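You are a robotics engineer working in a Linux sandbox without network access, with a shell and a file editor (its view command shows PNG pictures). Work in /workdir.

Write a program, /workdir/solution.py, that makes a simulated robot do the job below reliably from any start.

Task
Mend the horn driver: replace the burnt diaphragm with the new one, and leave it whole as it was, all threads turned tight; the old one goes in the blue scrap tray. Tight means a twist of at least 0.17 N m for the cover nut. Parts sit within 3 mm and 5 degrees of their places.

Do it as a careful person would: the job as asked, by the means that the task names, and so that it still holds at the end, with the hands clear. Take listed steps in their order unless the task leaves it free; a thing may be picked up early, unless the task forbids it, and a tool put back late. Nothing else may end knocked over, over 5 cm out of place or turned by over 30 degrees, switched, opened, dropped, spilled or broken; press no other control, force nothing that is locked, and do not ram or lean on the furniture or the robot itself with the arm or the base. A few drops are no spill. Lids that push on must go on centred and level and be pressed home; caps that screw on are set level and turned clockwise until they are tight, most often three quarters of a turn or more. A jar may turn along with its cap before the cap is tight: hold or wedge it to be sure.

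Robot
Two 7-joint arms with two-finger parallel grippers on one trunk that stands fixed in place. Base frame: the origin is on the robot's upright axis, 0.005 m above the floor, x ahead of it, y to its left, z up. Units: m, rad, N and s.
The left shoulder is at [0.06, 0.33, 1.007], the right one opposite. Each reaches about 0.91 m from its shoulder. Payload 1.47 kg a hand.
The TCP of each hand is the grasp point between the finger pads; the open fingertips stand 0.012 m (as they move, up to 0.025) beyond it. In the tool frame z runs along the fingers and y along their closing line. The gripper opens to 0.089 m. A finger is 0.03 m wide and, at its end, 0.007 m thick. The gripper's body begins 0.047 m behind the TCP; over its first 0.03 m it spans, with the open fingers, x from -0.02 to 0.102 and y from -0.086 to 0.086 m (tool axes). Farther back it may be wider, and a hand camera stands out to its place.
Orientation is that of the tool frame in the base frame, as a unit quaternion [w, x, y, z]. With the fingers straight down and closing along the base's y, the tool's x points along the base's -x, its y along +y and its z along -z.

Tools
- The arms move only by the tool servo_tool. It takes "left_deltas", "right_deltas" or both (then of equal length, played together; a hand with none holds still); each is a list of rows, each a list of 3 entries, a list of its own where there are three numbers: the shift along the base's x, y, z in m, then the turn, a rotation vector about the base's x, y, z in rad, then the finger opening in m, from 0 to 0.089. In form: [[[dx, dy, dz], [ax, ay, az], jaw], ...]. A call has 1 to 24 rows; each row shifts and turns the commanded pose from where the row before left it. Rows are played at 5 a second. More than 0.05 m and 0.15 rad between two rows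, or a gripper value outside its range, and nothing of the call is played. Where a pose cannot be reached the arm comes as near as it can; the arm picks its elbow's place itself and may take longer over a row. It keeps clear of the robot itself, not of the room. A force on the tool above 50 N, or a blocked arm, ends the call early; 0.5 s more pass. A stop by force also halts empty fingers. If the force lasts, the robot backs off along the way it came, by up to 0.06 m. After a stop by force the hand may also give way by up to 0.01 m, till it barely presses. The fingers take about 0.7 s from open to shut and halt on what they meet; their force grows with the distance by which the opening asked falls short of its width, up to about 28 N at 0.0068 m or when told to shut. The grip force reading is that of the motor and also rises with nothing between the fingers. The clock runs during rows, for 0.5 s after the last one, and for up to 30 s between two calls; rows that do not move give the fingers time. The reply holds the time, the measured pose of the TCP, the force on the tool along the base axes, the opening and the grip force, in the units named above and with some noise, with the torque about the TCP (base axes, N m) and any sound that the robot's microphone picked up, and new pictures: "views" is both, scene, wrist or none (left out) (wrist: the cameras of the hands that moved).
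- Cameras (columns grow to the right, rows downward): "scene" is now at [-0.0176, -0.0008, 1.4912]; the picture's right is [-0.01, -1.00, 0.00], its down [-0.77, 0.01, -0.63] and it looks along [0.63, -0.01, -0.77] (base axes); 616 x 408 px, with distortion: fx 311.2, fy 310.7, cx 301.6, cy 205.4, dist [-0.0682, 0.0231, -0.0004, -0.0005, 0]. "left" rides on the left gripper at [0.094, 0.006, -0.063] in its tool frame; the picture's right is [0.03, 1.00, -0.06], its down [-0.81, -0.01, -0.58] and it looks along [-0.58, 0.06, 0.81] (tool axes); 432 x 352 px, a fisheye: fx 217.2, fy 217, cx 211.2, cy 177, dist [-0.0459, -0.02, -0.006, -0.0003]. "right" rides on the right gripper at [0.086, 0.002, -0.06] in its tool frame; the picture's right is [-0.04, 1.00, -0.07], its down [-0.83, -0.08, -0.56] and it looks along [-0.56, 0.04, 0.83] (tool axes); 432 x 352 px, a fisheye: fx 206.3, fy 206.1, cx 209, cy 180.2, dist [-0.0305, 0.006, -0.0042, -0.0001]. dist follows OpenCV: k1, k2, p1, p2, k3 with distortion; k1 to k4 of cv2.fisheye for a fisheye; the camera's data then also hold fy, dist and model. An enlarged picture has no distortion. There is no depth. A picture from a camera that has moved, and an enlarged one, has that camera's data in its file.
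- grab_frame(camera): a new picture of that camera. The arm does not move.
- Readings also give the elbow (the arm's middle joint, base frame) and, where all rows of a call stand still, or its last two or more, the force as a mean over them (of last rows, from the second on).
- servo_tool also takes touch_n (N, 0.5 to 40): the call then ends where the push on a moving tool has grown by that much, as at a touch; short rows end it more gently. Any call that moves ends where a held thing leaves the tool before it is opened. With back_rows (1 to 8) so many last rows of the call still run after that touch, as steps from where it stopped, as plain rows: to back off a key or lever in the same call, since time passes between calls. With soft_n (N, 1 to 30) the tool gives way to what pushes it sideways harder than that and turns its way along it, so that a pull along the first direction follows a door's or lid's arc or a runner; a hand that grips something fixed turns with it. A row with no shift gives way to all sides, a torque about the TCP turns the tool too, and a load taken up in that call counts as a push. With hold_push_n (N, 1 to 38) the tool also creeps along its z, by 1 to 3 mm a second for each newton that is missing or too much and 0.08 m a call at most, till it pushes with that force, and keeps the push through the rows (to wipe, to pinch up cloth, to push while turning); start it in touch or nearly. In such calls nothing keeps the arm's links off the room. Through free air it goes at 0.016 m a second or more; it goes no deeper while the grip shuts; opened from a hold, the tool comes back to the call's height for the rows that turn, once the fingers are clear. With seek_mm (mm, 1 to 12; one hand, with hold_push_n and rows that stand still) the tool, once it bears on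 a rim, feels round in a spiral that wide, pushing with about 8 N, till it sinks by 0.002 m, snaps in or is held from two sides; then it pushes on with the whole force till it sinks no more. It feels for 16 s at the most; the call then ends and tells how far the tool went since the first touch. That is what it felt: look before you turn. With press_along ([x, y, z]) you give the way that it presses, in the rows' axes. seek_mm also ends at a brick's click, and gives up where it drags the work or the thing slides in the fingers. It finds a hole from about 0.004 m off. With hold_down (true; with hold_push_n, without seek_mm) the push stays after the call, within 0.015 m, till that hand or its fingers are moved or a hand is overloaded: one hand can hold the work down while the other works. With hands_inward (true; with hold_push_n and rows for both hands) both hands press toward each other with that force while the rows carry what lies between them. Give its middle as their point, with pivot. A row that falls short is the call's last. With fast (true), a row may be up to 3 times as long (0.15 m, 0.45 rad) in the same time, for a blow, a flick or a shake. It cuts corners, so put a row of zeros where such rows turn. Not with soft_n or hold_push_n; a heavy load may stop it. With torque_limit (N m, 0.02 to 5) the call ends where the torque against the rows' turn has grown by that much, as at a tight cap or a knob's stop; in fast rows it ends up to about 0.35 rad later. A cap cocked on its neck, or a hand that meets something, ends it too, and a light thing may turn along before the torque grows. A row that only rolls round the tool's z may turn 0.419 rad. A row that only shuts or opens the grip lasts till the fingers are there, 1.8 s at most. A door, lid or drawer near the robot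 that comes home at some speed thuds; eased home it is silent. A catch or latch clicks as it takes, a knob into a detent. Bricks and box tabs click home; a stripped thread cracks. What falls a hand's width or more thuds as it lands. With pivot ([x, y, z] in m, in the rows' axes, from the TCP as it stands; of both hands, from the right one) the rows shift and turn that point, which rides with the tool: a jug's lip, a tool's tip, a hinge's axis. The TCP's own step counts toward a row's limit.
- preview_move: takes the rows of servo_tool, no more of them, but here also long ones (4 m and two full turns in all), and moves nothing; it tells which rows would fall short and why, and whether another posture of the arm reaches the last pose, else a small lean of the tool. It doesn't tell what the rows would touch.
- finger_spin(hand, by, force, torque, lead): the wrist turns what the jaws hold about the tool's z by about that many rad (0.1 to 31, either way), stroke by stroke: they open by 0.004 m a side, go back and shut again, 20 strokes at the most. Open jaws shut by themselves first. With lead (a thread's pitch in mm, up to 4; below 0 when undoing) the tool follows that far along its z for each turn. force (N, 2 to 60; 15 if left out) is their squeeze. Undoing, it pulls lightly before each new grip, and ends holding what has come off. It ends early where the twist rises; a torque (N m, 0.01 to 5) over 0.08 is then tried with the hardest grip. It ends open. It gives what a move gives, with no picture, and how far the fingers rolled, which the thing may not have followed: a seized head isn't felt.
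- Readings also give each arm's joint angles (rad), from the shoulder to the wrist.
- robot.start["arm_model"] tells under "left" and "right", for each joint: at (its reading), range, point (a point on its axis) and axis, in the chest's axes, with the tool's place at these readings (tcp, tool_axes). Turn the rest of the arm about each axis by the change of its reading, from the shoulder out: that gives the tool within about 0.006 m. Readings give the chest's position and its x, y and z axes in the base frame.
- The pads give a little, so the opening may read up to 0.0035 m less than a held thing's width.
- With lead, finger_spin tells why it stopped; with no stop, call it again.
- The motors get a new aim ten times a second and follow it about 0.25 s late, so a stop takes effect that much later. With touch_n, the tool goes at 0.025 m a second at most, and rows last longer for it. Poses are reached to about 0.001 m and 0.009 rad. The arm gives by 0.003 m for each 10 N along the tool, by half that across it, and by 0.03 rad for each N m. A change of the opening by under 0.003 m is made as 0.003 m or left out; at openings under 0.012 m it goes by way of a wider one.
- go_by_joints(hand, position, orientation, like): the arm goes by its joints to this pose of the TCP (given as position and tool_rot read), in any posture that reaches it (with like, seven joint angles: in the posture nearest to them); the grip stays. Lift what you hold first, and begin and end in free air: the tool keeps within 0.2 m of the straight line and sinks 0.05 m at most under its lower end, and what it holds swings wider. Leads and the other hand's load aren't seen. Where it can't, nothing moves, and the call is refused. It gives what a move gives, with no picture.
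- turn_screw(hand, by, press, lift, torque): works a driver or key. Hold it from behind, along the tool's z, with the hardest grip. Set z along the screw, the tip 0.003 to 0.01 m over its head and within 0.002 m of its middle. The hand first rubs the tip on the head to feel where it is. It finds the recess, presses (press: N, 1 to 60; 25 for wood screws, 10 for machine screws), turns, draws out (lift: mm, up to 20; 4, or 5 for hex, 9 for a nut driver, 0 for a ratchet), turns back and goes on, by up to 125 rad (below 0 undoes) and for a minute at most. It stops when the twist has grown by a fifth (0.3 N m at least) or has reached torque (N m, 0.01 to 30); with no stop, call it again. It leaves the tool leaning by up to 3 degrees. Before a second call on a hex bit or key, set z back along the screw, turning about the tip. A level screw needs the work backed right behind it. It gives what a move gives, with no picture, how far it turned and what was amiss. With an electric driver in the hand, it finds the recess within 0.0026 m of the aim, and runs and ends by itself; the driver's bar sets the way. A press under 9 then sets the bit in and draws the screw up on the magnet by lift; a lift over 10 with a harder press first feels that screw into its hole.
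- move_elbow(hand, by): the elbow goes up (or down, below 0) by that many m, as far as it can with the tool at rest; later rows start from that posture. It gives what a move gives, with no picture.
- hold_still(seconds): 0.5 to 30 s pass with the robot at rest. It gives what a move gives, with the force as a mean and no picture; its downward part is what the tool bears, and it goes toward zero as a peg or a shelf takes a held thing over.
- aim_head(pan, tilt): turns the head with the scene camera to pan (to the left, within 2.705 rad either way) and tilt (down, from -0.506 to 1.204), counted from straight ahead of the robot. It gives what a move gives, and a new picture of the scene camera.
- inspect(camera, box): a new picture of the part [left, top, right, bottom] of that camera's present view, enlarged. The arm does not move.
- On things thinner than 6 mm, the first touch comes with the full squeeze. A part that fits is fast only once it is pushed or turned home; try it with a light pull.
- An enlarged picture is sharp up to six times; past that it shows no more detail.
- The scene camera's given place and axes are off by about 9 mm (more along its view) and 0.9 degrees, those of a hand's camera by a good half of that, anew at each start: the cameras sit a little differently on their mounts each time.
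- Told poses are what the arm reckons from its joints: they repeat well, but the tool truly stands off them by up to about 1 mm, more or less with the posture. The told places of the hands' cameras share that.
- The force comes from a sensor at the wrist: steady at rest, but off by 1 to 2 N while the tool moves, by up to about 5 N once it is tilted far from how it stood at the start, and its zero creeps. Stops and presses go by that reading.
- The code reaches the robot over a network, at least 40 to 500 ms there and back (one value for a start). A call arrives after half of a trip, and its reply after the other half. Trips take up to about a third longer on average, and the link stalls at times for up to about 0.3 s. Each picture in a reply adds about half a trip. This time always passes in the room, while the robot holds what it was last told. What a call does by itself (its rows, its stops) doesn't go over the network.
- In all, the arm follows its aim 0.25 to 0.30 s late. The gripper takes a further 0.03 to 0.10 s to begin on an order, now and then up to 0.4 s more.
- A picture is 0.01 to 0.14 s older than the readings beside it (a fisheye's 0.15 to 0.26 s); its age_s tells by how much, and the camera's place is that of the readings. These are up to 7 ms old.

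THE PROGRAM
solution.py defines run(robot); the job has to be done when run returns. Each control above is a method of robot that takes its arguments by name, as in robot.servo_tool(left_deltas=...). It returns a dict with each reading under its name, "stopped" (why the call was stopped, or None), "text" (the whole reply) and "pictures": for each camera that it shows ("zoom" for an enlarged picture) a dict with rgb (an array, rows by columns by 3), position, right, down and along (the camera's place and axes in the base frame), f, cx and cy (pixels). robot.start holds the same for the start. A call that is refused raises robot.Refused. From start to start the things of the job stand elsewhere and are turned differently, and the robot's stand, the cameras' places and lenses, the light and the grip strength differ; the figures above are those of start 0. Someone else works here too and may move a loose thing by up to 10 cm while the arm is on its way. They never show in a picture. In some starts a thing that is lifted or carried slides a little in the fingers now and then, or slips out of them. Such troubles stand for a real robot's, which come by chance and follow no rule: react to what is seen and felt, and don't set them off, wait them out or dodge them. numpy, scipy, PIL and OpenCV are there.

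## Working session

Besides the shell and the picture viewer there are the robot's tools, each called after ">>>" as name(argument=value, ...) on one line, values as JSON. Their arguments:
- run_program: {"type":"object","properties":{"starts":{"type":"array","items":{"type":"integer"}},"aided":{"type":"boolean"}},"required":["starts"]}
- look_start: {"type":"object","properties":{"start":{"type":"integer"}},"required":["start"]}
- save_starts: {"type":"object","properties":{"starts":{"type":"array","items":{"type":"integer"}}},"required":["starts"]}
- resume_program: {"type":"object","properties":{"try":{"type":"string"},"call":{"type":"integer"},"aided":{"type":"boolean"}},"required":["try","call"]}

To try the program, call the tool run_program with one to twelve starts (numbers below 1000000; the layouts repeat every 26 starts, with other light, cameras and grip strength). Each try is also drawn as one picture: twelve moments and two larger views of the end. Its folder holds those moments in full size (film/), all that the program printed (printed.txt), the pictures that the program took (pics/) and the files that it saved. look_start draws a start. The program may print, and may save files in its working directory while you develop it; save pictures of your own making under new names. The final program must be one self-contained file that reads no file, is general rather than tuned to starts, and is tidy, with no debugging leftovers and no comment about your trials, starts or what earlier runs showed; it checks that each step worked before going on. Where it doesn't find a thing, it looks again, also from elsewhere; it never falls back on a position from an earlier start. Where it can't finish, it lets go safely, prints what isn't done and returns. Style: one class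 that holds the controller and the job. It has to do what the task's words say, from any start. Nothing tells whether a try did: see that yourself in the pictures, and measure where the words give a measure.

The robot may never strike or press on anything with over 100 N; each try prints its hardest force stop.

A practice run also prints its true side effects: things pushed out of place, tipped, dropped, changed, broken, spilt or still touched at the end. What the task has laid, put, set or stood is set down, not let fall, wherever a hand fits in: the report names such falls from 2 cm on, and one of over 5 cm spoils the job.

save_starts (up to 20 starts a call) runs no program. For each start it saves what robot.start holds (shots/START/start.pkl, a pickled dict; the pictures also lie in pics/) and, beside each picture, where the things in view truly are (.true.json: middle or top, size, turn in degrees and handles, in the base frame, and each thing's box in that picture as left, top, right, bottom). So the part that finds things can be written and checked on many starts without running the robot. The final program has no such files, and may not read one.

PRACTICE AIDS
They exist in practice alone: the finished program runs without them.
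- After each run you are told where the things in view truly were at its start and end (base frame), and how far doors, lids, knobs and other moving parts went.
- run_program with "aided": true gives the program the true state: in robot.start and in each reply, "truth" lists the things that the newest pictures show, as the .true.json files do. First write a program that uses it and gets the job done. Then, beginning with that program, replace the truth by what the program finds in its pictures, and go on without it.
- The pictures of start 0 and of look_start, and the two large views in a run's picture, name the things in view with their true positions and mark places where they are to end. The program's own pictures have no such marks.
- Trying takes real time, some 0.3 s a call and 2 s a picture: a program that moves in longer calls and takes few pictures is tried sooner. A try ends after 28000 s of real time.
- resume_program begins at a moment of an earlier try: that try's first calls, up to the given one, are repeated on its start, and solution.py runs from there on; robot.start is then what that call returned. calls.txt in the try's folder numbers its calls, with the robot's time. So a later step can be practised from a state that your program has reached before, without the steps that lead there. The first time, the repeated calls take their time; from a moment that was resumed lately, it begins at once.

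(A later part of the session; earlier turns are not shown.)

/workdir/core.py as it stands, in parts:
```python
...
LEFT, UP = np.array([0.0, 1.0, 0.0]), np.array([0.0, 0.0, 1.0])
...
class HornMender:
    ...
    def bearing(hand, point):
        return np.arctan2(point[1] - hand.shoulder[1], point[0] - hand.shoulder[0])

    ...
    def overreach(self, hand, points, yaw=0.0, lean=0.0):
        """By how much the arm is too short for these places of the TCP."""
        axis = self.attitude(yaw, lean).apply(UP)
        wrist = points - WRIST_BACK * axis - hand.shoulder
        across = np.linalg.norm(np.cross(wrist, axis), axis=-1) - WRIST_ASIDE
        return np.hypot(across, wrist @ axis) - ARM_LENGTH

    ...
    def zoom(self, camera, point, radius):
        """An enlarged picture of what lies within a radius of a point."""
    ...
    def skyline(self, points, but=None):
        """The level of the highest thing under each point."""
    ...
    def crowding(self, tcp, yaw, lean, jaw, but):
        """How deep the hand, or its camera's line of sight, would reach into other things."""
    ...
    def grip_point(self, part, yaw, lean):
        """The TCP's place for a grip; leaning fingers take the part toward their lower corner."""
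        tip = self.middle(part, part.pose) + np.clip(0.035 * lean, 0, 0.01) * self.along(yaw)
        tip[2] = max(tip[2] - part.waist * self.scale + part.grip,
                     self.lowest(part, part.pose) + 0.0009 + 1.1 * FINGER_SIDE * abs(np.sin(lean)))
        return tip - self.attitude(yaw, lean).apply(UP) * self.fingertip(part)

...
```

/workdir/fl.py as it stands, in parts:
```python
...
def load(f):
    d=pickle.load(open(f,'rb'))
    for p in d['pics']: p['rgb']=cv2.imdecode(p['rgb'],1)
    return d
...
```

View /workdir/runs/038_start22/film.png

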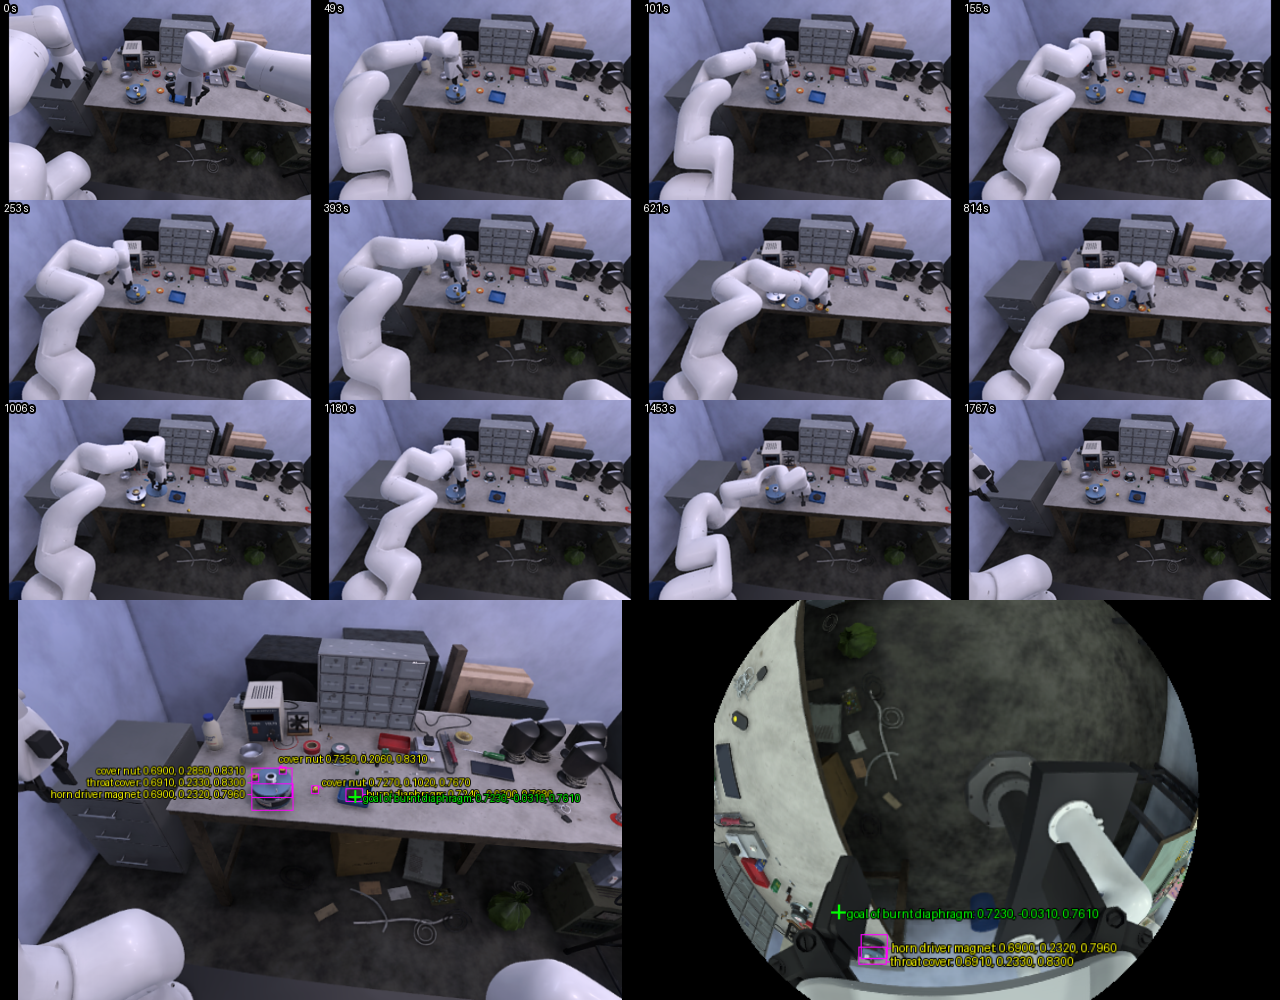

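```bash
cd /workdir && cat > st.py <<'EOF'
import pickle, numpy as np, cv2, sys
from core import *
np.set_printoptions(precision=3,suppress=True,linewidth=200)
def state(f):
    s=object.__new__(HornMender); s.__dict__.update(pickle.load(open('runs/'+f,'rb'))); return s
def skymap(s,but=None):
    P=np.stack(np.meshgrid(np.arange(1.0,0.45,-0.002),np.arange(0.65,-0.35,-0.002),s.bench,indexing='ij'),-1)[:,:,0]
    return cv2.applyColorMap(np.uint8(np.clip((s.skyline(P,but)-s.bench)/0.1,0,1)*255),cv2.COLORMAP_VIRIDIS)
if __name__=='__main__':
    s=state('039_start15/s0187.pkl'); h=s.main; p=s.new; b=s.bearing(h,p.pose)
    print([(q.name,q.pose[:2]) for q in s.parts])
    for roll in (-2.5,-1,-0.5,0,0.5,1):
        print(roll,[(l,round(float(s.overreach(h,s.grip_point(p,b+roll,l)+0.025*UP,b+roll,l)),3),round(float(s.crowding(s.grip_point(p,b+roll,l),b+roll,l,0.062,p)),3)) for l in (-0.3,0.2,0.3,0.4)])
    cv2.imwrite('m.png',cv2.resize(skymap(s,p),None,fx=1.6,fy=1.6))
EOF
python3 st.py
```

```text
[('nut 1', array([0.674, 0.394])), ('nut 2', array([0.725, 0.385])), ('nut 3', array([0.635, 0.361])), ('cover', array([0.626, 0.491])), ('spacer ring', array([0.661, 0.095])), ('burnt diaphragm', array([ 0.737, -0.013])), ('new diaphragm', array([0.793, 0.098]))]
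-2.5 [(-0.3, -0.003, 0.075), (0.2, 0.098, 0.09), (0.3, 0.118, 0.102), (0.4, 0.141, 0.107)]
-1 [(-0.3, 0.106, 0.105), (0.2, 0.034, 0.116), (0.3, 0.023, 0.116), (0.4, 0.011, 0.124)]
-0.5 [(-0.3, 0.132, 0.122), (0.2, 0.018, 0.117), (0.3, -0.001, 0.116), (0.4, -0.021, 0.115)]
0 [(-0.3, 0.142, 0.116), (0.2, 0.012, 0.108), (0.3, -0.01, 0.105), (0.4, -0.033, 0.103)]
0.5 [(-0.3, 0.132, 0.157), (0.2, 0.018, 0.147), (0.3, -0.001, 0.142), (0.4, -0.021, 0.138)]
1 [(-0.3, 0.106, 0.14), (0.2, 0.034, 0.094), (0.3, 0.023, 0.08), (0.4, 0.011, 0.081)]
```

View /workdir/m.png

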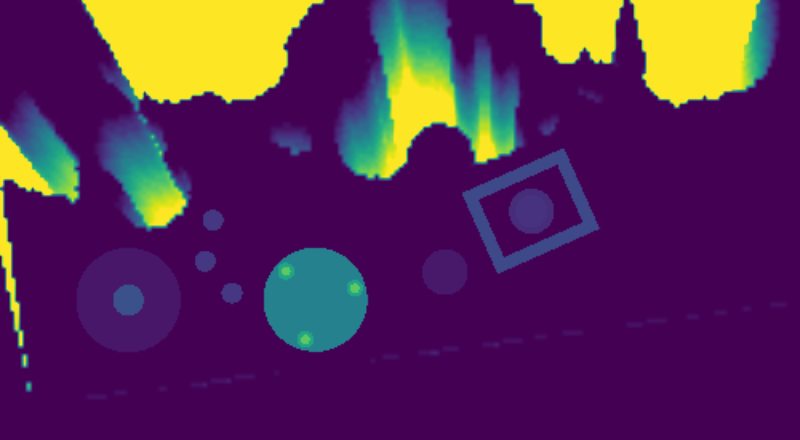

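```bash
cd /workdir && awk '$1>=326 && $1<=331' runs/039_start15/log.txt | grep -v "> stance\|^ *\[\|^  *namesp" | sed 's/  */ /g; s/, /,/g' | cut -c1-200 | head -7; grep -h -B1 "SETBACK pick.*stopped in" runs/0[23]*/log.txt | grep " \. " | sed 's/  */ /g; s/, /,/g; s/ q \[[^]]*\]//' | cut -c1-150 | head -20; python3 - <<'EOF'
from st import *
s=state('039_start15/s0187.pkl'); p=s.nuts[0]; p.pose=np.array([ 0.6832,0.3869,0.7703,-3.1406,-0.3844,1.5379]); print(s.bench,s.grip_point(p,0.5067,0.5))
import json,glob
for f in sorted(glob.glob('runs/038_start22/pics/*zoom.json'))[-4:]: print(f)
EOF
```

```text
 326 731.3 . l 7 {} [0.691,0.3888,0.9001] F [0.6,0.5,0.2] M [-0.04,0.06,-0.02] w 0.0329 0.0 q [0.286,0.389,-0.372,1.944,-0.209,0.391,0.656] 
 327 736.0 . l 5 {'touch_n': 6} [0.6907,0.3885,0.8115] F [0.7,0.6,0.5] M [-0.07,0.1,-0.03] w 0.0329 0.0 q [0.272,0.569,-0.367,1.974,-0.199,0.19,0.7] 
 328 737.2 . l 3 {} [0.6908,0.3885,0.8117] F [0.3,0.7,0.5] M [-0.08,0.06,-0.05] w 0.0329 0.1 q [0.272,0.569,-0.367,1.974,-0.199,0.19,0.7] 
 329 739.7 . l 9 {'touch_n': 6} [0.6924,0.3881,0.7945] F [0.9,0.3,0.3] M [-0.01,0.1,0.01] w 0.0329 0.0 q [0.271,0.613,-0.367,1.972,-0.195,0.143,0.71] stopped in row 9 (left hand): the force on the too
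 329 739.7 SETBACK pick RuntimeError("stopped in row 9 (left hand): the force on the tool changed by as much as was asked; the commanded pose now lies on the row's line,as far along as the tool got")
 329 739.7 > make_safe
 330 741.0 . l 2 {} [0.6922,0.3881,0.7944] F [0.8,0.6,0.4] M [-0.06,0.11,-0.02] w 0.0421 0.0 q [0.271,0.611,-0.367,1.972,-0.195,0.145,0.71] 
 102 1217.7 . l 5 {'touch_n': 6} [0.6509,0.4089,0.8392] F [-0.2,-0.8,0.2] M [0.09,0.05,-0.01] w 0.0328 0.2 stopped in row 3 (left hand): the force on 
 38 1024.8 . l 10 {'touch_n': 6} [0.7431,0.1895,0.7772] F [0.2,-0.4,0.7] M [0.07,0.0,0.01] w 0.0328 0.1 stopped in row 7 (left hand): the force on the
 47 1045.5 . l 10 {'touch_n': 6} [0.743,0.1894,0.7773] F [-0.1,-0.2,0.4] M [0.05,0.01,0.0] w 0.0328 0.0 stopped in row 8 (left hand): the force on the
 54 1064.4 . l 10 {'touch_n': 6} [0.7427,0.189,0.777] F [-0.3,-0.4,0.4] M [0.05,-0.05,-0.01] w 0.0328 0.0 stopped in row 7 (left hand): the force on t
 62 1083.5 . l 10 {'touch_n': 6} [0.7434,0.1893,0.7774] F [-0.1,-0.2,0.5] M [0.03,0.01,-0.02] w 0.0328 0.0 stopped in row 8 (left hand): the force on 
 69 1100.9 . l 10 {'touch_n': 6} [0.744,0.1889,0.7771] F [0.2,-0.6,0.0] M [0.06,0.0,-0.01] w 0.0328 0.0 stopped in row 7 (left hand): the force on the
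 76 1118.4 . l 10 {'touch_n': 6} [0.7433,0.1889,0.7773] F [-0.2,-0.5,0.6] M [0.09,0.0,-0.01] w 0.0328 0.1 stopped in row 7 (left hand): the force on t
 83 1137.2 . l 10 {'touch_n': 6} [0.7437,0.1896,0.7773] F [0.3,-0.5,0.2] M [0.06,0.03,0.0] w 0.0328 0.0 stopped in row 7 (left hand): the force on the
 319 716.7 . l 10 {'touch_n': 6} [0.675,0.1789,0.8597] F [-0.2,-0.1,0.9] M [0.06,-0.02,0.01] w 0.0335 1.6 stopped in row 7 (left hand): the force on t
 331 745.1 . l 10 {'touch_n': 6} [0.6751,0.1785,0.8598] F [-0.2,-0.2,0.5] M [0.05,-0.02,0.0] w 0.0335 1.7 stopped in row 7 (left hand): the force on t
 428 995.3 . l 10 {'touch_n': 6} [0.6749,0.1788,0.86] F [-1.0,-0.5,0.7] M [0.07,-0.09,-0.01] w 0.0331 1.4 stopped in row 7 (left hand): the force on t
 458 1070.2 . l 10 {'touch_n': 6} [0.6746,0.1784,0.8597] F [-0.4,-0.7,0.6] M [0.08,-0.11,0.0] w 0.0335 1.8 stopped in row 7 (left hand): the force on 
 470 1099.0 . l 10 {'touch_n': 6} [0.6741,0.1785,0.8594] F [-0.6,-0.7,-0.2] M [0.11,-0.12,-0.01] w 0.0335 0.9 stopped in row 7 (left hand): the force 
 478 1182.8 . l 10 {'touch_n': 6} [0.6867,0.1317,0.8695] F [0.0,-0.4,0.0] M [0.0,-0.07,-0.02] w 0.0337 2.0 stopped in row 7 (left hand): the force on 
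 513 1285.4 . l 10 {'touch_n': 6} [0.6866,0.1316,0.8696] F [-0.1,-0.2,0.1] M [0.02,-0.11,-0.02] w 0.0337 1.8 stopped in row 7 (left hand): the force o
 549 1392.5 . l 10 {'touch_n': 6} [0.6868,0.1316,0.8696] F [-0.3,-0.8,-0.1] M [-0.02,-0.15,-0.01] w 0.0337 1.7 stopped in row 7 (left hand): the force
 131 330.2 . l 1 {'touch_n': 14} [0.6725,0.1779,0.8452] F [1.0,-0.7,-2.0] M [0.08,0.08,0.02] w 0.0336 28.3 stopped in row 1 (left hand): the force on 
 196 478.3 . l 8 {'touch_n': 6} [0.707,0.0381,0.8015] F [-0.1,0.5,1.6] M [-0.01,-0.03,0.0] w 0.0633 0.6 stopped in row 5 (left hand): the force on the
 329 739.7 . l 9 {'touch_n': 6} [0.6924,0.3881,0.7945] F [0.9,0.3,0.3] M [-0.01,0.1,0.01] w 0.0329 0.0 stopped in row 9 (left hand): the force on the 
0.7600128813051314 [0.691 0.388 0.791]
runs/038_start22/pics/711_zoom.json
runs/038_start22/pics/725_zoom.json
runs/038_start22/pics/727_zoom.json
runs/038_start22/pics/729_zoom.json
```

```bash
cd /workdir && ls runs/038_start22/film | tail -4; tail -22 runs/038_start22/calls.txt | tr '\n' ';'; python3 - <<'EOF'
import cv2, numpy as np, glob
ims=[]
for f in ['runs/038_start22/pics/725_zoom.png','runs/038_start22/pics/727_zoom.png',sorted(glob.glob('runs/038_start22/film/*'))[10]]:
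    im=cv2.imread(f)
    if 'film' in f: h,w=im.shape[:2]; im=im[int(h*.2):int(h*.7),int(w*.2):int(w*.65)]
    s=360/im.shape[0]; ims.append(cv2.resize(im,None,fx=s,fy=s,interpolation=cv2.INTER_CUBIC))
cv2.imwrite('m.png',np.hstack(ims))
EOF
```

```text
08_1006s.png
09_1180s.png
10_1453s.png
11_1767s.png
654 1710.7 s servo_tool;655 1712.2 s servo_tool;656 1713.7 s servo_tool;657 1716.4 s servo_tool;658 1717.9 s servo_tool;659 1719.6 s servo_tool;660 1720.9 s servo_tool;661 1723.3 s servo_tool;662 1723.7 s inspect;663 1731.7 s servo_tool;664 1732.0 s inspect;665 1736.2 s servo_tool;666 1736.6 s inspect;667 1747.7 s servo_tool;668 1752.7 s servo_tool;669 1754.2 s servo_tool;670 1757.1 s servo_tool;671 1758.6 s servo_tool;672 1760.3 s servo_tool;673 1761.6 s servo_tool;674 1763.4 s servo_tool;675 1767.2 s go_by_joints;
```

View /workdir/m.png

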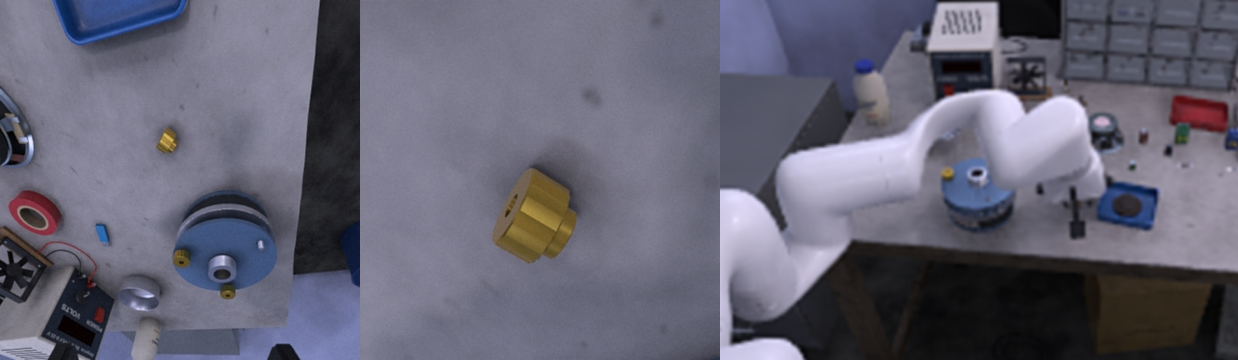

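```bash
cd /workdir && grep "===== tighten nut 3" runs/039_start22/log.txt; grep "===== take off nut 2" runs/039_start21/log.txt; sed -n 110,150p runs/038_start21/calls.txt | tr '\n' ';' | sed 's/servo_tool//g'; cat > solution.py <<'EOF'
def run(robot):
    import numpy as np
    from scipy.spatial.transform import Rotation as R
    o=robot.start
    def show(o): print(o['left_position'],R.from_quat(np.roll(o['left_tool_rot'],-1)).as_euler('ZYX').round(2),o['left_contact_force'],o['left_moment'],o['left_width'],(o.get('stopped') or '')[:20])
    show(o); f0=o['left_contact_force'][2]
    o=robot.servo_tool(left_deltas=[[[0,0,-0.002],[0,0,0],0.033]]*16,touch_n=4); show(o)
    for k in range(4):
        o=robot.servo_tool(left_deltas=[[[0,0,-0.001],[0,0,0],0.033]]+[[[0,0,0],[0,0,0],0.033]]*2); show(o)
        if o['left_contact_force'][2]-f0>6: break
    robot.inspect(camera='scene',box=[230,120,400,260])
EOF
```

```text
 385  950.1  ===== tighten nut 3
  81  184.7  ===== take off nut 2
110 251.0 s ;111 251.1 s inspect;112 262.6 s ;113 262.6 s inspect;114 266.5 s ;115 266.5 s inspect;116 279.6 s ;117 281.5 s ;118 282.7 s ;119 285.1 s ;120 286.6 s ;121 288.0 s ;122 289.6 s ;123 290.9 s ;124 292.5 s ;125 294.6 s ;126 296.0 s ;127 297.2 s ;128 298.6 s ;129 300.9 s ;130 300.9 s inspect;131 312.3 s ;132 312.4 s inspect;133 316.3 s ;134 316.3 s inspect;135 329.2 s ;136 331.1 s ;137 332.3 s ;138 333.5 s ;139 334.7 s ;140 337.2 s ;141 338.8 s ;142 340.3 s ;143 341.6 s ;144 343.0 s ;145 343.8 s ;146 345.4 s ;147 346.9 s ;148 348.1 s ;149 349.5 s ;150 351.7 s ;
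```

>>> resume_program(try="038_start22", call=669)

```text
start 22: the program ran to its end; ended at 1764 s after 6 calls; force stops 0; side effects: none; picture: runs/040_start22/film.png
truly, at the start (base frame, m): horn driver magnet middle [0.69, 0.232, 0.796], turned -120.0 degrees; new diaphragm middle [0.776, 0.089, 0.764], turned 106.0 degrees; throat cover middle [0.69, 0.232, 0.83], turned -120.0 degrees; cover nut middle [0.735, 0.206, 0.832], turned -99.0 degrees; cover nut middle [0.69, 0.285, 0.831], turned 32.0 degrees; cover nut middle [0.644, 0.206, 0.831], turned -120.0 degrees; blue scrap tray top [0.721, -0.031, 0.761], turned 80.0 degrees; blue scrap tray middle [0.721, -0.031, 0.768], turned 80.0 degrees; green capacitor middle [0.834, -0.036, 0.766], turned -86.0 degrees
truly, at the end (base frame, m): horn driver magnet middle [0.69, 0.232, 0.796], turned -120.0 degrees; new diaphragm middle [0.691, 0.232, 0.809], turned -133.0 degrees; throat cover middle [0.691, 0.233, 0.83], turned -120.0 degrees; cover nut middle [0.735, 0.206, 0.831], turned 50.0 degrees; cover nut middle [0.69, 0.285, 0.831], turned 145.0 degrees; cover nut middle [0.727, 0.102, 0.767], turned 38.0 degrees; burnt diaphragm middle [0.724, -0.03, 0.768], turned -106.0 degrees; blue scrap tray top [0.723, -0.031, 0.761], turned 82.0 degrees; blue scrap tray middle [0.723, -0.031, 0.768], turned 82.0 degrees; green capacitor middle [0.834, -0.036, 0.766], turned -86.0 degrees; blue memory stick middle [0.876, 0.205, 0.761], turned -19.0 degrees; bare loudspeaker middle [0.918, 0.032, 0.78], turned -109.0 degrees; insulating tape middle [0.952, 0.14, 0.767], turned -119.0 degrees; brown capacitor middle [0.921, -0.056, 0.772], turned -78.0 degrees; black capacitor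 middle [0.889, -0.106, 0.769], turned -96.0 degrees; smoked glass fuse middle [0.857, -0.138, 0.76], turned -80.0 degrees
truly, parts that move: supply volts knob turns from -135 (shut) to 135 (open) degrees: -135 at the start, -135 to -135 on the way, -135 at the end; supply power switch turns from -11 (shut) to 11 (open) degrees: -11 at the start, -11 to -11 on the way, -11 at the end; red iron switch turns from -11 (shut) to 11 (open) degrees: -11 at the start, -11 to -11 on the way, -11 at the end
[0.7295, 0.0993, 0.8058] [-2.44  0.39 -2.98] [-0.5, 0.5, 0.4] [-0.1, -0.05, -0.05] 0.0333 
[0.7294, 0.0984, 0.7883] [-2.44  0.39 -2.98] [-0.4, 0.8, 1.1] [-0.11, 0.03, -0.06] 0.0333 stopped in row 12 (l
[0.7295, 0.0984, 0.7883] [-2.44  0.39 -2.98] [-0.2, 0.9, 3.0] [-0.08, 0.02, -0.07] 0.0333 
[0.7295, 0.0983, 0.7883] [-2.44  0.39 -2.98] [-0.5, 1.1, 4.5] [-0.05, 0.04, -0.08] 0.0333 
[0.7296, 0.0983, 0.7883] [-2.44  0.39 -2.98] [-1.0, 1.3, 5.8] [-0.01, 0.06, -0.07] 0.0336 
[0.7296, 0.0982, 0.7883] [-2.44  0.39 -2.98] [-1.2, 1.8, 7.4] [0.0, 0.14, -0.07] 0.0336
```

```bash
cd /workdir && ls && sed -n 1,420p core.py
```

```text
armdata.py
base.py
cal.py
col.py
col2.pkl
col2.py
col3.py
col4.py
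col5.py
colst.pkl
colst.py
core.py
core_bak16.py
core_bak17.py
core_bak25.py
core_bak26.py
core_bak27.py
core_bak28.py
core_bak31.py
core_bak33.py
core_bak38.py
dev.py
dims.py
dims2.py
ed.py
exp1.py
exp2.py
fb.py
fb2.py
fb3.py
fl.py
fl2.py
kin.py
lay1.pkl
lay10.pkl
lay11.pkl
lay12.pkl
lay2.pkl
lay3.pkl
lay4.pkl
lay5.pkl
lay6.pkl
lay7.pkl
lay8.pkl
lay9.pkl
lg.sh
m.png
mont.py
off.py
p1.py
p10.py
p11.py
p12.py
p13.py
p14.py
p15.py
p16.py
p17.py
p18.py
p19.py
p2.py
p20.py
p21.py
p22.py
p23.py
p24.py
p3.py
p4.py
p5.py
p6.py
p7.py
p8.py
p9.py
park.py
park2.py
pics
pk.py
runs
sc.py
shots
show.sh
solution.py
st.py
start0
t.py
t2.py
t3.py
t4.py
t5.py
tab.py
tq.py
tw.sh
vis.py
"""Mends a horn driver: opens it, scraps the burnt diaphragm, fits the new one and closes it.

Every part is described by a few upright tubes. Their outlines are fitted to the edges in the
pictures, which gives a pose: [x, y, z of the foot, yaw, tilt about x, tilt about y].
A step that finds something amiss raises RuntimeError and is tried again from a safe state.
"""
from functools import partial
from types import SimpleNamespace

import cv2
import numpy as np
from scipy import ndimage
from scipy.optimize import least_squares
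from scipy.spatial.transform import Rotation

LEFT, UP = np.array([0.0, 1.0, 0.0]), np.array([0.0, 0.0, 1.0])

# Shapes at nominal size, as tubes: x, y, bottom, top, outer radius, inner radius.
STUDS = [(0.0517 * np.cos(a), 0.0517 * np.sin(a)) for a in np.radians([0, 120, 240])]
PLATE_TOP, RING_SEAT, POST_TOP, NUT_SEAT, STUD_TOP = 0.044, 0.053, 0.0598, 0.0658, 0.077
MAGNET = ([(0, 0, 0.0342, PLATE_TOP, 0.0627, 0)]
          + [(x, y, PLATE_TOP, POST_TOP, 0.0075, 0) for x, y in STUDS]
          + [(x, y, POST_TOP, STUD_TOP - 0.0008, 0.0028, 0) for x, y in STUDS])
COVER = ([(0, 0, 0, 0.006, 0.063, 0), (0, 0, 0.006, 0.025, 0.0165, 0), (0, 0, 0.025, 0.025, 0, 0.0103)]
         + [(x, y, 0.006, 0.006, 0, 0.0035) for x, y in STUDS])
NUT = [(0, 0, 0.0047, 0.016, 0.0102, 0), (0, 0, 0, 0.0047, 0.0063, 0), (0, 0, 0, 0.016, 0, 0.0031)]
RING = [(0, 0, 0.0009, 0.0065, 0.0258, 0.0185)]
DIAPHRAGM = [(0, 0, 0.0009, 0.0086, 0.0255, 0), (0, 0, 0.0086, 0.0104, 0.0176, 0)]
TRAY_FLOOR, TRAY_RIM, TRAY_WALL = 0.004, 0.022, 0.004

# Edges that tell the faces of a flat part apart, as radius and height: one of its top, one of its underside.
RING_FACES = [(0.0168, 0.0071), (0.0198, 0.0071)]
DIAPHRAGM_FACES = [(0.0164, 0.0124), (0.016, 0.0026)]

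# How a fallen part can lie: tilt about x, tilt about y, rise of its middle.
LEVEL = [(0, 0, 0)]
TOPPLED = [(np.pi, 0, -0.005)] + [(tilt * np.cos(a), tilt * np.sin(a), 0)
                                  for tilt in (0.94, np.pi / 2) for a in np.radians(np.arange(0, 360, 12))]
SLANTED = [(x / 10, y / 10, 0) for x in range(-6, 7) for y in range(-6, 7) if np.hypot(x, y) < 6.5]

# Colours, from the logarithms of red / green, blue / green and brightness against the bench.
COLOURS = {
    'brass': lambda red, blue, light: (blue < -0.36) & (red > -0.12) & (red < 0.4),
    'brass or glare': lambda red, blue, light: (blue < -0.17) & (red > -0.12) & (red < 0.4) | (light > 0.05),
    'orange': lambda red, blue, light: (red > 0.25) & (blue < -0.25 * red),
    'blue': lambda red, blue, light: blue - red > 0.1,
    'deep blue': lambda red, blue, light: (blue - red > 0.5) & (blue > 0.28),
    'cream': lambda red, blue, light: (np.hypot(red, blue) < 0.22) & (light > -0.9),
    'dark': lambda red, blue, light: (light < -0.5) & (blue - red < 0.12) & (red < 0.35),
}

USUAL_BENCH = 0.76      # only aims the first looks; the height is then measured
TRAVEL = 0.14           # height of the TCP over the bench between places
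REST = np.array([0.36, 0.57, 1.08])
REST_JOINTS = [-0.64, -0.32, 0.0, 2.04, 0.0, 1.42, 0.9]
MEETING = np.array([0.62, 0.0, 0.2])    # where the hands pass a part, with its height over the bench
ROLL = 2.5              # the hand's turn to either side of pointing its camera away from the shoulder
LEANS = np.arange(-7, 21) / 20      # within these the hand's body stays clear of the bench
WRIST_BACK, WRIST_ASIDE, ARM_LENGTH = 0.247, 0.076, 0.636
FINGERTIP = ([0, 0.021, 0.033, 0.052, 0.07, 0.089], [0.0244, 0.0253, 0.0246, 0.0225, 0.0188, 0.0123])
FINGER_SIDE = 0.015
LEAD = 0.001 / (2 * np.pi)
TIGHT, TIGHT_AIM = 0.20, 0.26


class HornMender:
    """The controller of both arms, its eyes, and the job."""

    def __init__(self, robot):
        self.robot = robot
        self.state = dict(robot.start)
        self.hands = [self.new_hand('left', 1), self.new_hand('right', -1)]
        self.main = self.hands[0]
        self.head = SimpleNamespace(name='scene', pan=None, lens=None, fix=np.zeros(6), white=None)
        self.bench, self.scale = USUAL_BENCH, 1.0
        self.map = self.tray = self.home = None
        self.driver = self.new_part('driver', MAGNET)
        self.cover = self.new_part('cover', COVER, 'blue', 0.028, 0.033, 0.0095, (0, 0, POST_TOP))
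        self.ring = self.new_part('spacer ring', RING, 'cream', 0.022, 0.052, 0.0018, (0, 0, RING_SEAT))
        self.old = self.new_part('burnt diaphragm', DIAPHRAGM, 'dark', 0.022, 0.052, 0.0018, (0, 0, PLATE_TOP))
        self.new = self.new_part('new diaphragm', DIAPHRAGM, 'orange', 0.022, 0.052, 0.0018, (0, 0, PLATE_TOP))
        self.nuts = [self.new_part(f'nut {i + 1}', NUT, 'brass or glare', 0.007, 0.021, 0.003, (x, y, NUT_SEAT))
                     for i, (x, y) in enumerate(STUDS)]
        self.ring.faces, self.new.faces = RING_FACES, DIAPHRAGM_FACES
        self.parts = [*self.nuts, self.cover, self.ring, self.old, self.new]
        for part in self.parts:
            part.mounted = part is not self.new

    def new_hand(self, name, side):
        hand = SimpleNamespace(name=name, side=side, shoulder=np.array([0.06, 0.33 * side, 1.007]),
                               jaw=0.089, holding=None, resting=True, calibrated=False,
                               lens=self.state['pictures'][name], fix=np.zeros(6), white=None)
        self.follow_readings(hand)
        hand.lens_pose = hand.position, hand.rotation
        return hand

    @staticmethod
    def new_part(name, tubes, colour=None, face=0.0, width=0.0, grip=0.0, seat=(0, 0, 0)):
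        """face: a radius that shows the colour; grip: the fingertips' height over the foot."""
        gripped = min(tubes, key=lambda tube: abs(2 * tube[4] - width))
        return SimpleNamespace(name=name, tubes=np.array(tubes), colour=colour, face=face, width=width, grip=grip,
                               waist=np.mean(gripped[2:4]), seat=np.array(seat), threaded=tubes is NUT,
                               faces=[], pose=None, mounted=False, proud=0.0, lost=False, flipped=False,
                               offset=0.024 * UP, hold=Rotation.from_rotvec([np.pi, 0, 0]), grip_yaw=0.0)

    # ------------------------------------------------------------------ geometry

    @staticmethod
    def wrap(angle, period=2 * np.pi):
        return (angle + period / 2) % period - period / 2

    @staticmethod
    def attitude(yaw, lean=0.0, bank=0.0):
        """Fingers down with the camera toward yaw; a lean swings them toward the camera's side, a bank to its left."""
        return Rotation.from_euler('ZYX', [yaw, -lean, np.pi + bank])

    @staticmethod
    def frame(pose):
        return Rotation.from_rotvec(pose[..., [4, 5, 5]] * [1, 1, 0]) * Rotation.from_rotvec(pose[..., 3:4] * UP)

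    @staticmethod
    def pose_of(position, rotation):
        yaw = 2 * np.arctan2(*rotation.as_quat()[2:])
        return np.r_[position, yaw, (rotation * Rotation.from_rotvec(-yaw * UP)).as_rotvec()[:2]]

    @staticmethod
    def tilt(pose):
        return np.hypot(pose[4], pose[5])

    @staticmethod
    def along(yaw):
        return np.array([np.cos(yaw), np.sin(yaw), 0.0])

    @staticmethod
    def circle(radius, count):
        angles = np.linspace(0, 2 * np.pi, count, endpoint=False)
        return radius * np.c_[np.cos(angles), np.sin(angles), np.zeros(count)]

    @staticmethod
    def around(pose, reach, step, rises=(0,), turns=(0,)):
        """A grid of poses about the given one."""
        line = np.arange(-reach, reach + step / 2, step)
        return pose + np.stack(np.meshgrid(line, line, rises, turns, 0, 0), -1).reshape(-1, 6)

    @staticmethod
    def bearing(hand, point):
        return np.arctan2(point[1] - hand.shoulder[1], point[0] - hand.shoulder[0])

    def height(self, part):
        return part.tubes[:, 3].max() * self.scale

    def radius(self, part):
        return part.tubes[0, 4] * self.scale

    def fingertip(self, part):
        """How far the fingertips stand beyond the TCP when they hold a part."""
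        return np.interp(part.width * self.scale, *FINGERTIP)

    def middle(self, part, poses):
        """The middle of the tube by which a part is gripped."""
        return poses[..., :3] + self.frame(poses).apply(part.waist * self.scale * UP)

    def lowest(self, part, pose):
        tubes, tilt = part.tubes * self.scale, self.tilt(pose)
        return pose[2] + np.min(tubes[:, 2:4] * np.cos(tilt) - tubes[:, 4:5] * abs(np.sin(tilt)))

    def tipped(self, part, poses, postures):
        """Every pose in every posture, tipped about the part's middle."""
        groups = []
        for *tilt, rise in postures:
            groups.append(poses + np.r_[0, 0, 0, 0, tilt])
            groups[-1][:, :3] += self.middle(part, poses) - self.middle(part, groups[-1]) + rise * UP
        return np.vstack(groups)

    def seat_pose(self, part):
        return self.driver.pose + np.r_[self.frame(self.driver.pose).apply(part.seat * self.scale), 0, 0, 0]

    def set_driver(self, pose):
        self.driver.pose = pose
        for part in self.parts:
            if part.mounted:
                part.pose = self.seat_pose(part)
                part.pose[2] += part.proud

    def assembly(self):
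        """The tubes of the driver with all that is mounted on it."""
        return np.vstack([self.driver.tubes] + [part.tubes + np.r_[part.seat, part.seat[2], 0, 0]
                                                for part in self.parts if part.mounted])

    def standing(self, but=None):
        """The things whose places are known and that are in no hand."""
        skip = [but] + [hand.holding for hand in self.hands]
        return [thing for thing in [self.driver] + self.parts
                if thing.pose is not None and not thing.lost and all(thing is not other for other in skip)]

    def outside_tray(self, points):
        """How far points lie outside the tray's outline (below zero: inside)."""
        local = (points[..., :3] - self.tray.pose[:3]) @ self.frame(self.tray.pose).as_matrix()
        return (np.abs(local[..., :2]) - self.tray.size / 2).max(-1)

    # ------------------------------------------------------------------ moving

    def call(self, tool, **arguments):
        reply = getattr(self.robot, tool)(**arguments)
        self.state.update(reply)
        return reply

    def read(self, hand, name):
        return np.array(self.state[f'{hand.name}_{name}'], float)

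    def measured(self, hand):
        return self.read(hand, 'position'), Rotation.from_quat(np.roll(self.read(hand, 'tool_rot'), -1))

    def heading(self, hand):
        """The yaw, lean and bank of the commanded pose."""
        (yaw, pitch, roll), bearing = hand.rotation.as_euler('ZYX'), self.bearing(hand, hand.position)
        return bearing + self.wrap(yaw - bearing), -pitch, self.wrap(roll - np.pi)

    def follow_readings(self, hand):
        hand.position, hand.rotation = self.measured(hand)
        hand.yaw, hand.lean, _ = self.heading(hand)

    def play(self, hand, path, **options):
        """Runs through waypoints [x, y, z, yaw, lean, bank, jaw]; returns why it stopped early, or None."""
        for first in range(0, len(path), 24):
            origin, rows = hand.position, []
            for *position, hand.yaw, hand.lean, bank, hand.jaw in path[first:first + 24]:
                shift = np.round(position - hand.position, 4)
                turn = np.round((self.attitude(hand.yaw, hand.lean, bank) * hand.rotation.inv()).as_rotvec(), 3)
                hand.position, hand.rotation = hand.position + shift, Rotation.from_rotvec(turn) * hand.rotation
                rows.append([shift.tolist(), turn.tolist(), float(hand.jaw)])
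            stopped = self.call('servo_tool', **{f'{hand.name}_deltas': rows}, **options)['stopped']
            way = hand.position - origin
            if stopped and "row's line" in stopped and way.any():
                hand.position = origin + way * (way @ (self.read(hand, 'position') - origin)) / (way @ way)
            elif stopped:
                self.follow_readings(hand)
            if stopped:
                return stopped
        return None

    def line(self, hand, position=None, yaw=None, lean=None, bank=0.0, jaw=None, step=0.04, turn=0.13, pause=0):
        """Waypoints along a straight line; what is None stays as it is."""
        start = np.r_[hand.position, self.heading(hand), hand.jaw if jaw is None else jaw]
        goal = np.r_[hand.position if position is None else position, hand.yaw if yaw is None else yaw,
                     hand.lean if lean is None else lean, bank, start[6]]
        way = goal - start
        count = int(np.ceil(max(np.linalg.norm(way[:3]) / step, (np.hypot(*way[3:5]) + abs(way[5])) / turn, 1)))
        return [start + way * k / count for k in range(1, count + 1)] + [goal] * pause

    def move(self, hand, position=None, guard=None, **how):
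        """A move through free air; with a guard it stops at a push of that many newtons."""
        stopped = self.play(hand, self.line(hand, position, **how), **({'touch_n': guard} if guard else {}))
        self.check_hold(hand)
        if stopped:
            raise RuntimeError(stopped)

    def settle(self, hand, position):
        """A short move that is corrected till the readings agree with it."""
        for _ in range(5):
            self.move(hand, position, pause=2)
            error = self.read(hand, 'position') - position
            if np.linalg.norm(error[:2]) < 0.0006 and abs(error[2]) < 0.0008:
                return
            hand.position = hand.position + np.clip(0.7 * error, -0.003, 0.003)

    def touch_down(self, hand, level, force=3.0):
        """Feels down to a little under a TCP level; returns how far over it the hand met something."""
        goal = np.r_[hand.position[:2], level - 0.005]
        step = max(0.001, (hand.position[2] - goal[2]) / 21)
        stopped = self.play(hand, self.line(hand, goal, step=step, pause=2), touch_n=force)
        self.check_hold(hand)
        if not stopped:
            raise RuntimeError('nothing was felt under the hand')
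        return self.read(hand, 'position')[2] - level

    def overreach(self, hand, points, yaw=0.0, lean=0.0):
        """By how much the arm is too short for these places of the TCP."""
        axis = self.attitude(yaw, lean).apply(UP)
        wrist = points - WRIST_BACK * axis - hand.shoulder
        across = np.linalg.norm(np.cross(wrist, axis), axis=-1) - WRIST_ASIDE
        return np.hypot(across, wrist @ axis) - ARM_LENGTH

    def within_reach(self, hand, point, yaw, lean):
        """The nearest reachable place on the way from a point toward the shoulder."""
        places = point - np.arange(0, 0.4, 0.002)[:, None] * self.along(self.bearing(hand, point))
        return places[np.argmax(self.overreach(hand, places, yaw, lean) < 0.003)]

    def rise(self, hand):
        if hand.position[2] < self.bench + TRAVEL - 0.005:
            self.move(hand, self.within_reach(hand, np.r_[hand.position[:2], self.bench + TRAVEL], hand.yaw, hand.lean))

    def travel(self, hand, point, yaw, lean=0.0, jaw=None, height=TRAVEL):
        """Goes over everything on the bench to above a point, with the other hand out of the way."""
        for other in self.hands:
            if other is not hand:
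                self.rest(other)
        self.unfold(hand, point, yaw)
        self.rise(hand)
        goal = self.within_reach(hand, np.r_[point[:2], self.bench + height], yaw, lean)
        self.move(hand, goal, yaw=yaw, lean=lean, jaw=jaw, pause=2)

    def ready_point(self, hand, point):
        """A place in free air on the way to a point."""
        return hand.shoulder + 0.54 * self.along(self.bearing(hand, point))

    def swing(self, hand, position, yaw, joints):
        """Goes by the joints, into a posture that leaves the wrist room to roll both ways."""
        self.call('go_by_joints', hand=hand.name, position=position.tolist(), like=[float(q) for q in joints],
                  orientation=np.roll(self.attitude(yaw).as_quat(), 1).tolist())
        self.follow_readings(hand)
        hand.lean = 0.0

    def rest(self, hand):
        if not hand.resting:
            self.rise(hand)
            self.move(hand, self.ready_point(hand, hand.position), lean=0.0)
            self.fold(hand)

    def fold(self, hand):
        self.swing(hand, REST * [1, hand.side, 1], hand.side * np.pi / 2, REST_JOINTS)
        hand.resting = True

    def unfold(self, hand, point, yaw):
        if hand.resting:
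            bearing = self.bearing(hand, point)
            self.swing(hand, self.ready_point(hand, point), yaw,
                       [-hand.side * bearing, 0.25, 0.0, 1.6, 0.0, 1.3, hand.side * (yaw - bearing)])
            hand.resting = False

    # ------------------------------------------------------------------ pictures

    @staticmethod
    def axes(picture):
        return np.array([picture['right'], picture['down'], picture['along']])

    def corrected(self, picture, fix):
        """The picture with its camera shifted and turned by a fix, given in the camera's axes."""
        right, down, along = Rotation.from_rotvec(fix[3:]).as_matrix() @ self.axes(picture)
        return {**picture, 'position': picture['position'] + fix[:3] @ self.axes(picture),
                'right': right, 'down': down, 'along': along}

    def project(self, picture, points):
        local = (points - picture['position']) @ self.axes(picture).T
        off, k = np.hypot(local[..., 0], local[..., 1]) + 1e-12, picture.get('dist')
        if k is not None and picture.get('model') == 'fisheye':
            angle = np.arctan2(off, local[..., 2])
            bent = angle * np.polyval([*k[::-1], 1], angle ** 2)
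        else:
            slope = off / np.maximum(local[..., 2], 1e-3)
            bent = slope if k is None else slope * np.polyval([k[1], k[0], 1], slope ** 2)
        focal = [picture['f'], picture.get('fy', picture['f'])]
        return local[..., :2] * (bent / off)[..., None] * focal + [picture['cx'], picture['cy']]

    @staticmethod
    def sample(image, pixels):
        """The channels of an image at (column, row) places, channel first; zero outside it."""
        places = [pixels[..., 1], pixels[..., 0]]
        return np.array([ndimage.map_coordinates(channel, places, order=1, output=np.float32)
                         for channel in np.atleast_3d(image).transpose(2, 0, 1)])

    @staticmethod
    def tints(rgb):
        red, green, blue = cv2.split(np.log(cv2.GaussianBlur(rgb.astype(np.float32), (0, 0), 1.0) + 8))
        return np.dstack([red - green, blue - green, green])

    def develop(self, camera, picture):
        return {**self.corrected(picture, camera.fix), 'raw': picture,
                'tints': self.tints(picture['rgb']) - camera.white}

    def snap(self, camera):
        """A whole picture; the bench in a camera's first one sets its white."""
        picture = self.call('grab_frame', camera=camera.name)['pictures'][camera.name]
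        if camera.white is None:
            points = self.bench_poses()[:, :3]
            points = points[(points - picture['position']) @ picture['along'] > 0.15]
            tints = self.sample(self.tints(picture['rgb']), self.project(picture, points)).T
            tints = tints[(np.abs(tints[:, :2]) < 0.3).all(1) & tints.any(1)]
            camera.white = np.median(tints[tints[:, 2] >= np.percentile(tints[:, 2], 80)], 0)
            camera.white[2] = min(camera.white[2], np.log(240))
        return self.develop(camera, picture)

    def enlarge(self, camera, box):
        if camera.white is None:
            self.snap(camera)
        reply = self.call('inspect', camera=camera.name, box=[int(edge) for edge in box])
        return self.develop(camera, reply['pictures']['zoom'])

    def zoom(self, camera, point, radius):
        """An enlarged picture of what lies within a radius of a point."""
        lens = camera.lens
        if camera is not self.head:
            position, rotation = self.measured(camera)
            turn = rotation * camera.lens_pose[1].inv()
            lens = {**lens, 'position': position + turn.apply(lens['position'] - camera.lens_pose[0]),
                    **{axis: turn.apply(lens[axis]) for axis in ('right', 'down', 'along')}}
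        lens = self.corrected(lens, camera.fix)
        rims = np.vstack([point + self.circle(radius, 24) + rise * UP for rise in (-0.004, 0.018)])
        local = (rims - lens['position']) @ self.axes(lens).T
        slopes = np.clip(local[:, :2] / np.maximum(local[:, 2:], 0.01), -0.85, 0.85)
        corners = np.array([[x, y, 1] for y in (slopes[:, 1].min(), slopes[:, 1].max())
                            for x in (slopes[:, 0].min(), slopes[:, 0].max())])
        u, v = self.project(lens, lens['position'] + corners @ self.axes(lens)).T
        size = np.array(lens['rgb'].shape[1::-1])
        low = np.clip([max(u[0], u[2]), max(v[0], v[1])], 0, size - 24)
        high = np.clip([min(u[1], u[3]), min(v[2], v[3])], low + 24, size)
        return self.enlarge(camera, [*low, *high])

    # ------------------------------------------------------------------ fitting shapes

    def outline(self, tubes, pose, picture):
        """Points and tangents, in the shape's own axes, of the edges that the camera can see."""
        tubes = tubes * self.scale
        eye = self.frame(pose).inv().apply(picture['position'] - pose[:3])
        points, tangents = [], []
        for x, y, bottom, top, outer, inner in tubes:
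            for radius in filter(None, (outer, inner)):
                rim = self.circle(radius, int(np.clip(4000 * radius, 20, 72)))
                for z in {bottom, top}:
                    points.append(rim + [x, y, z])
```

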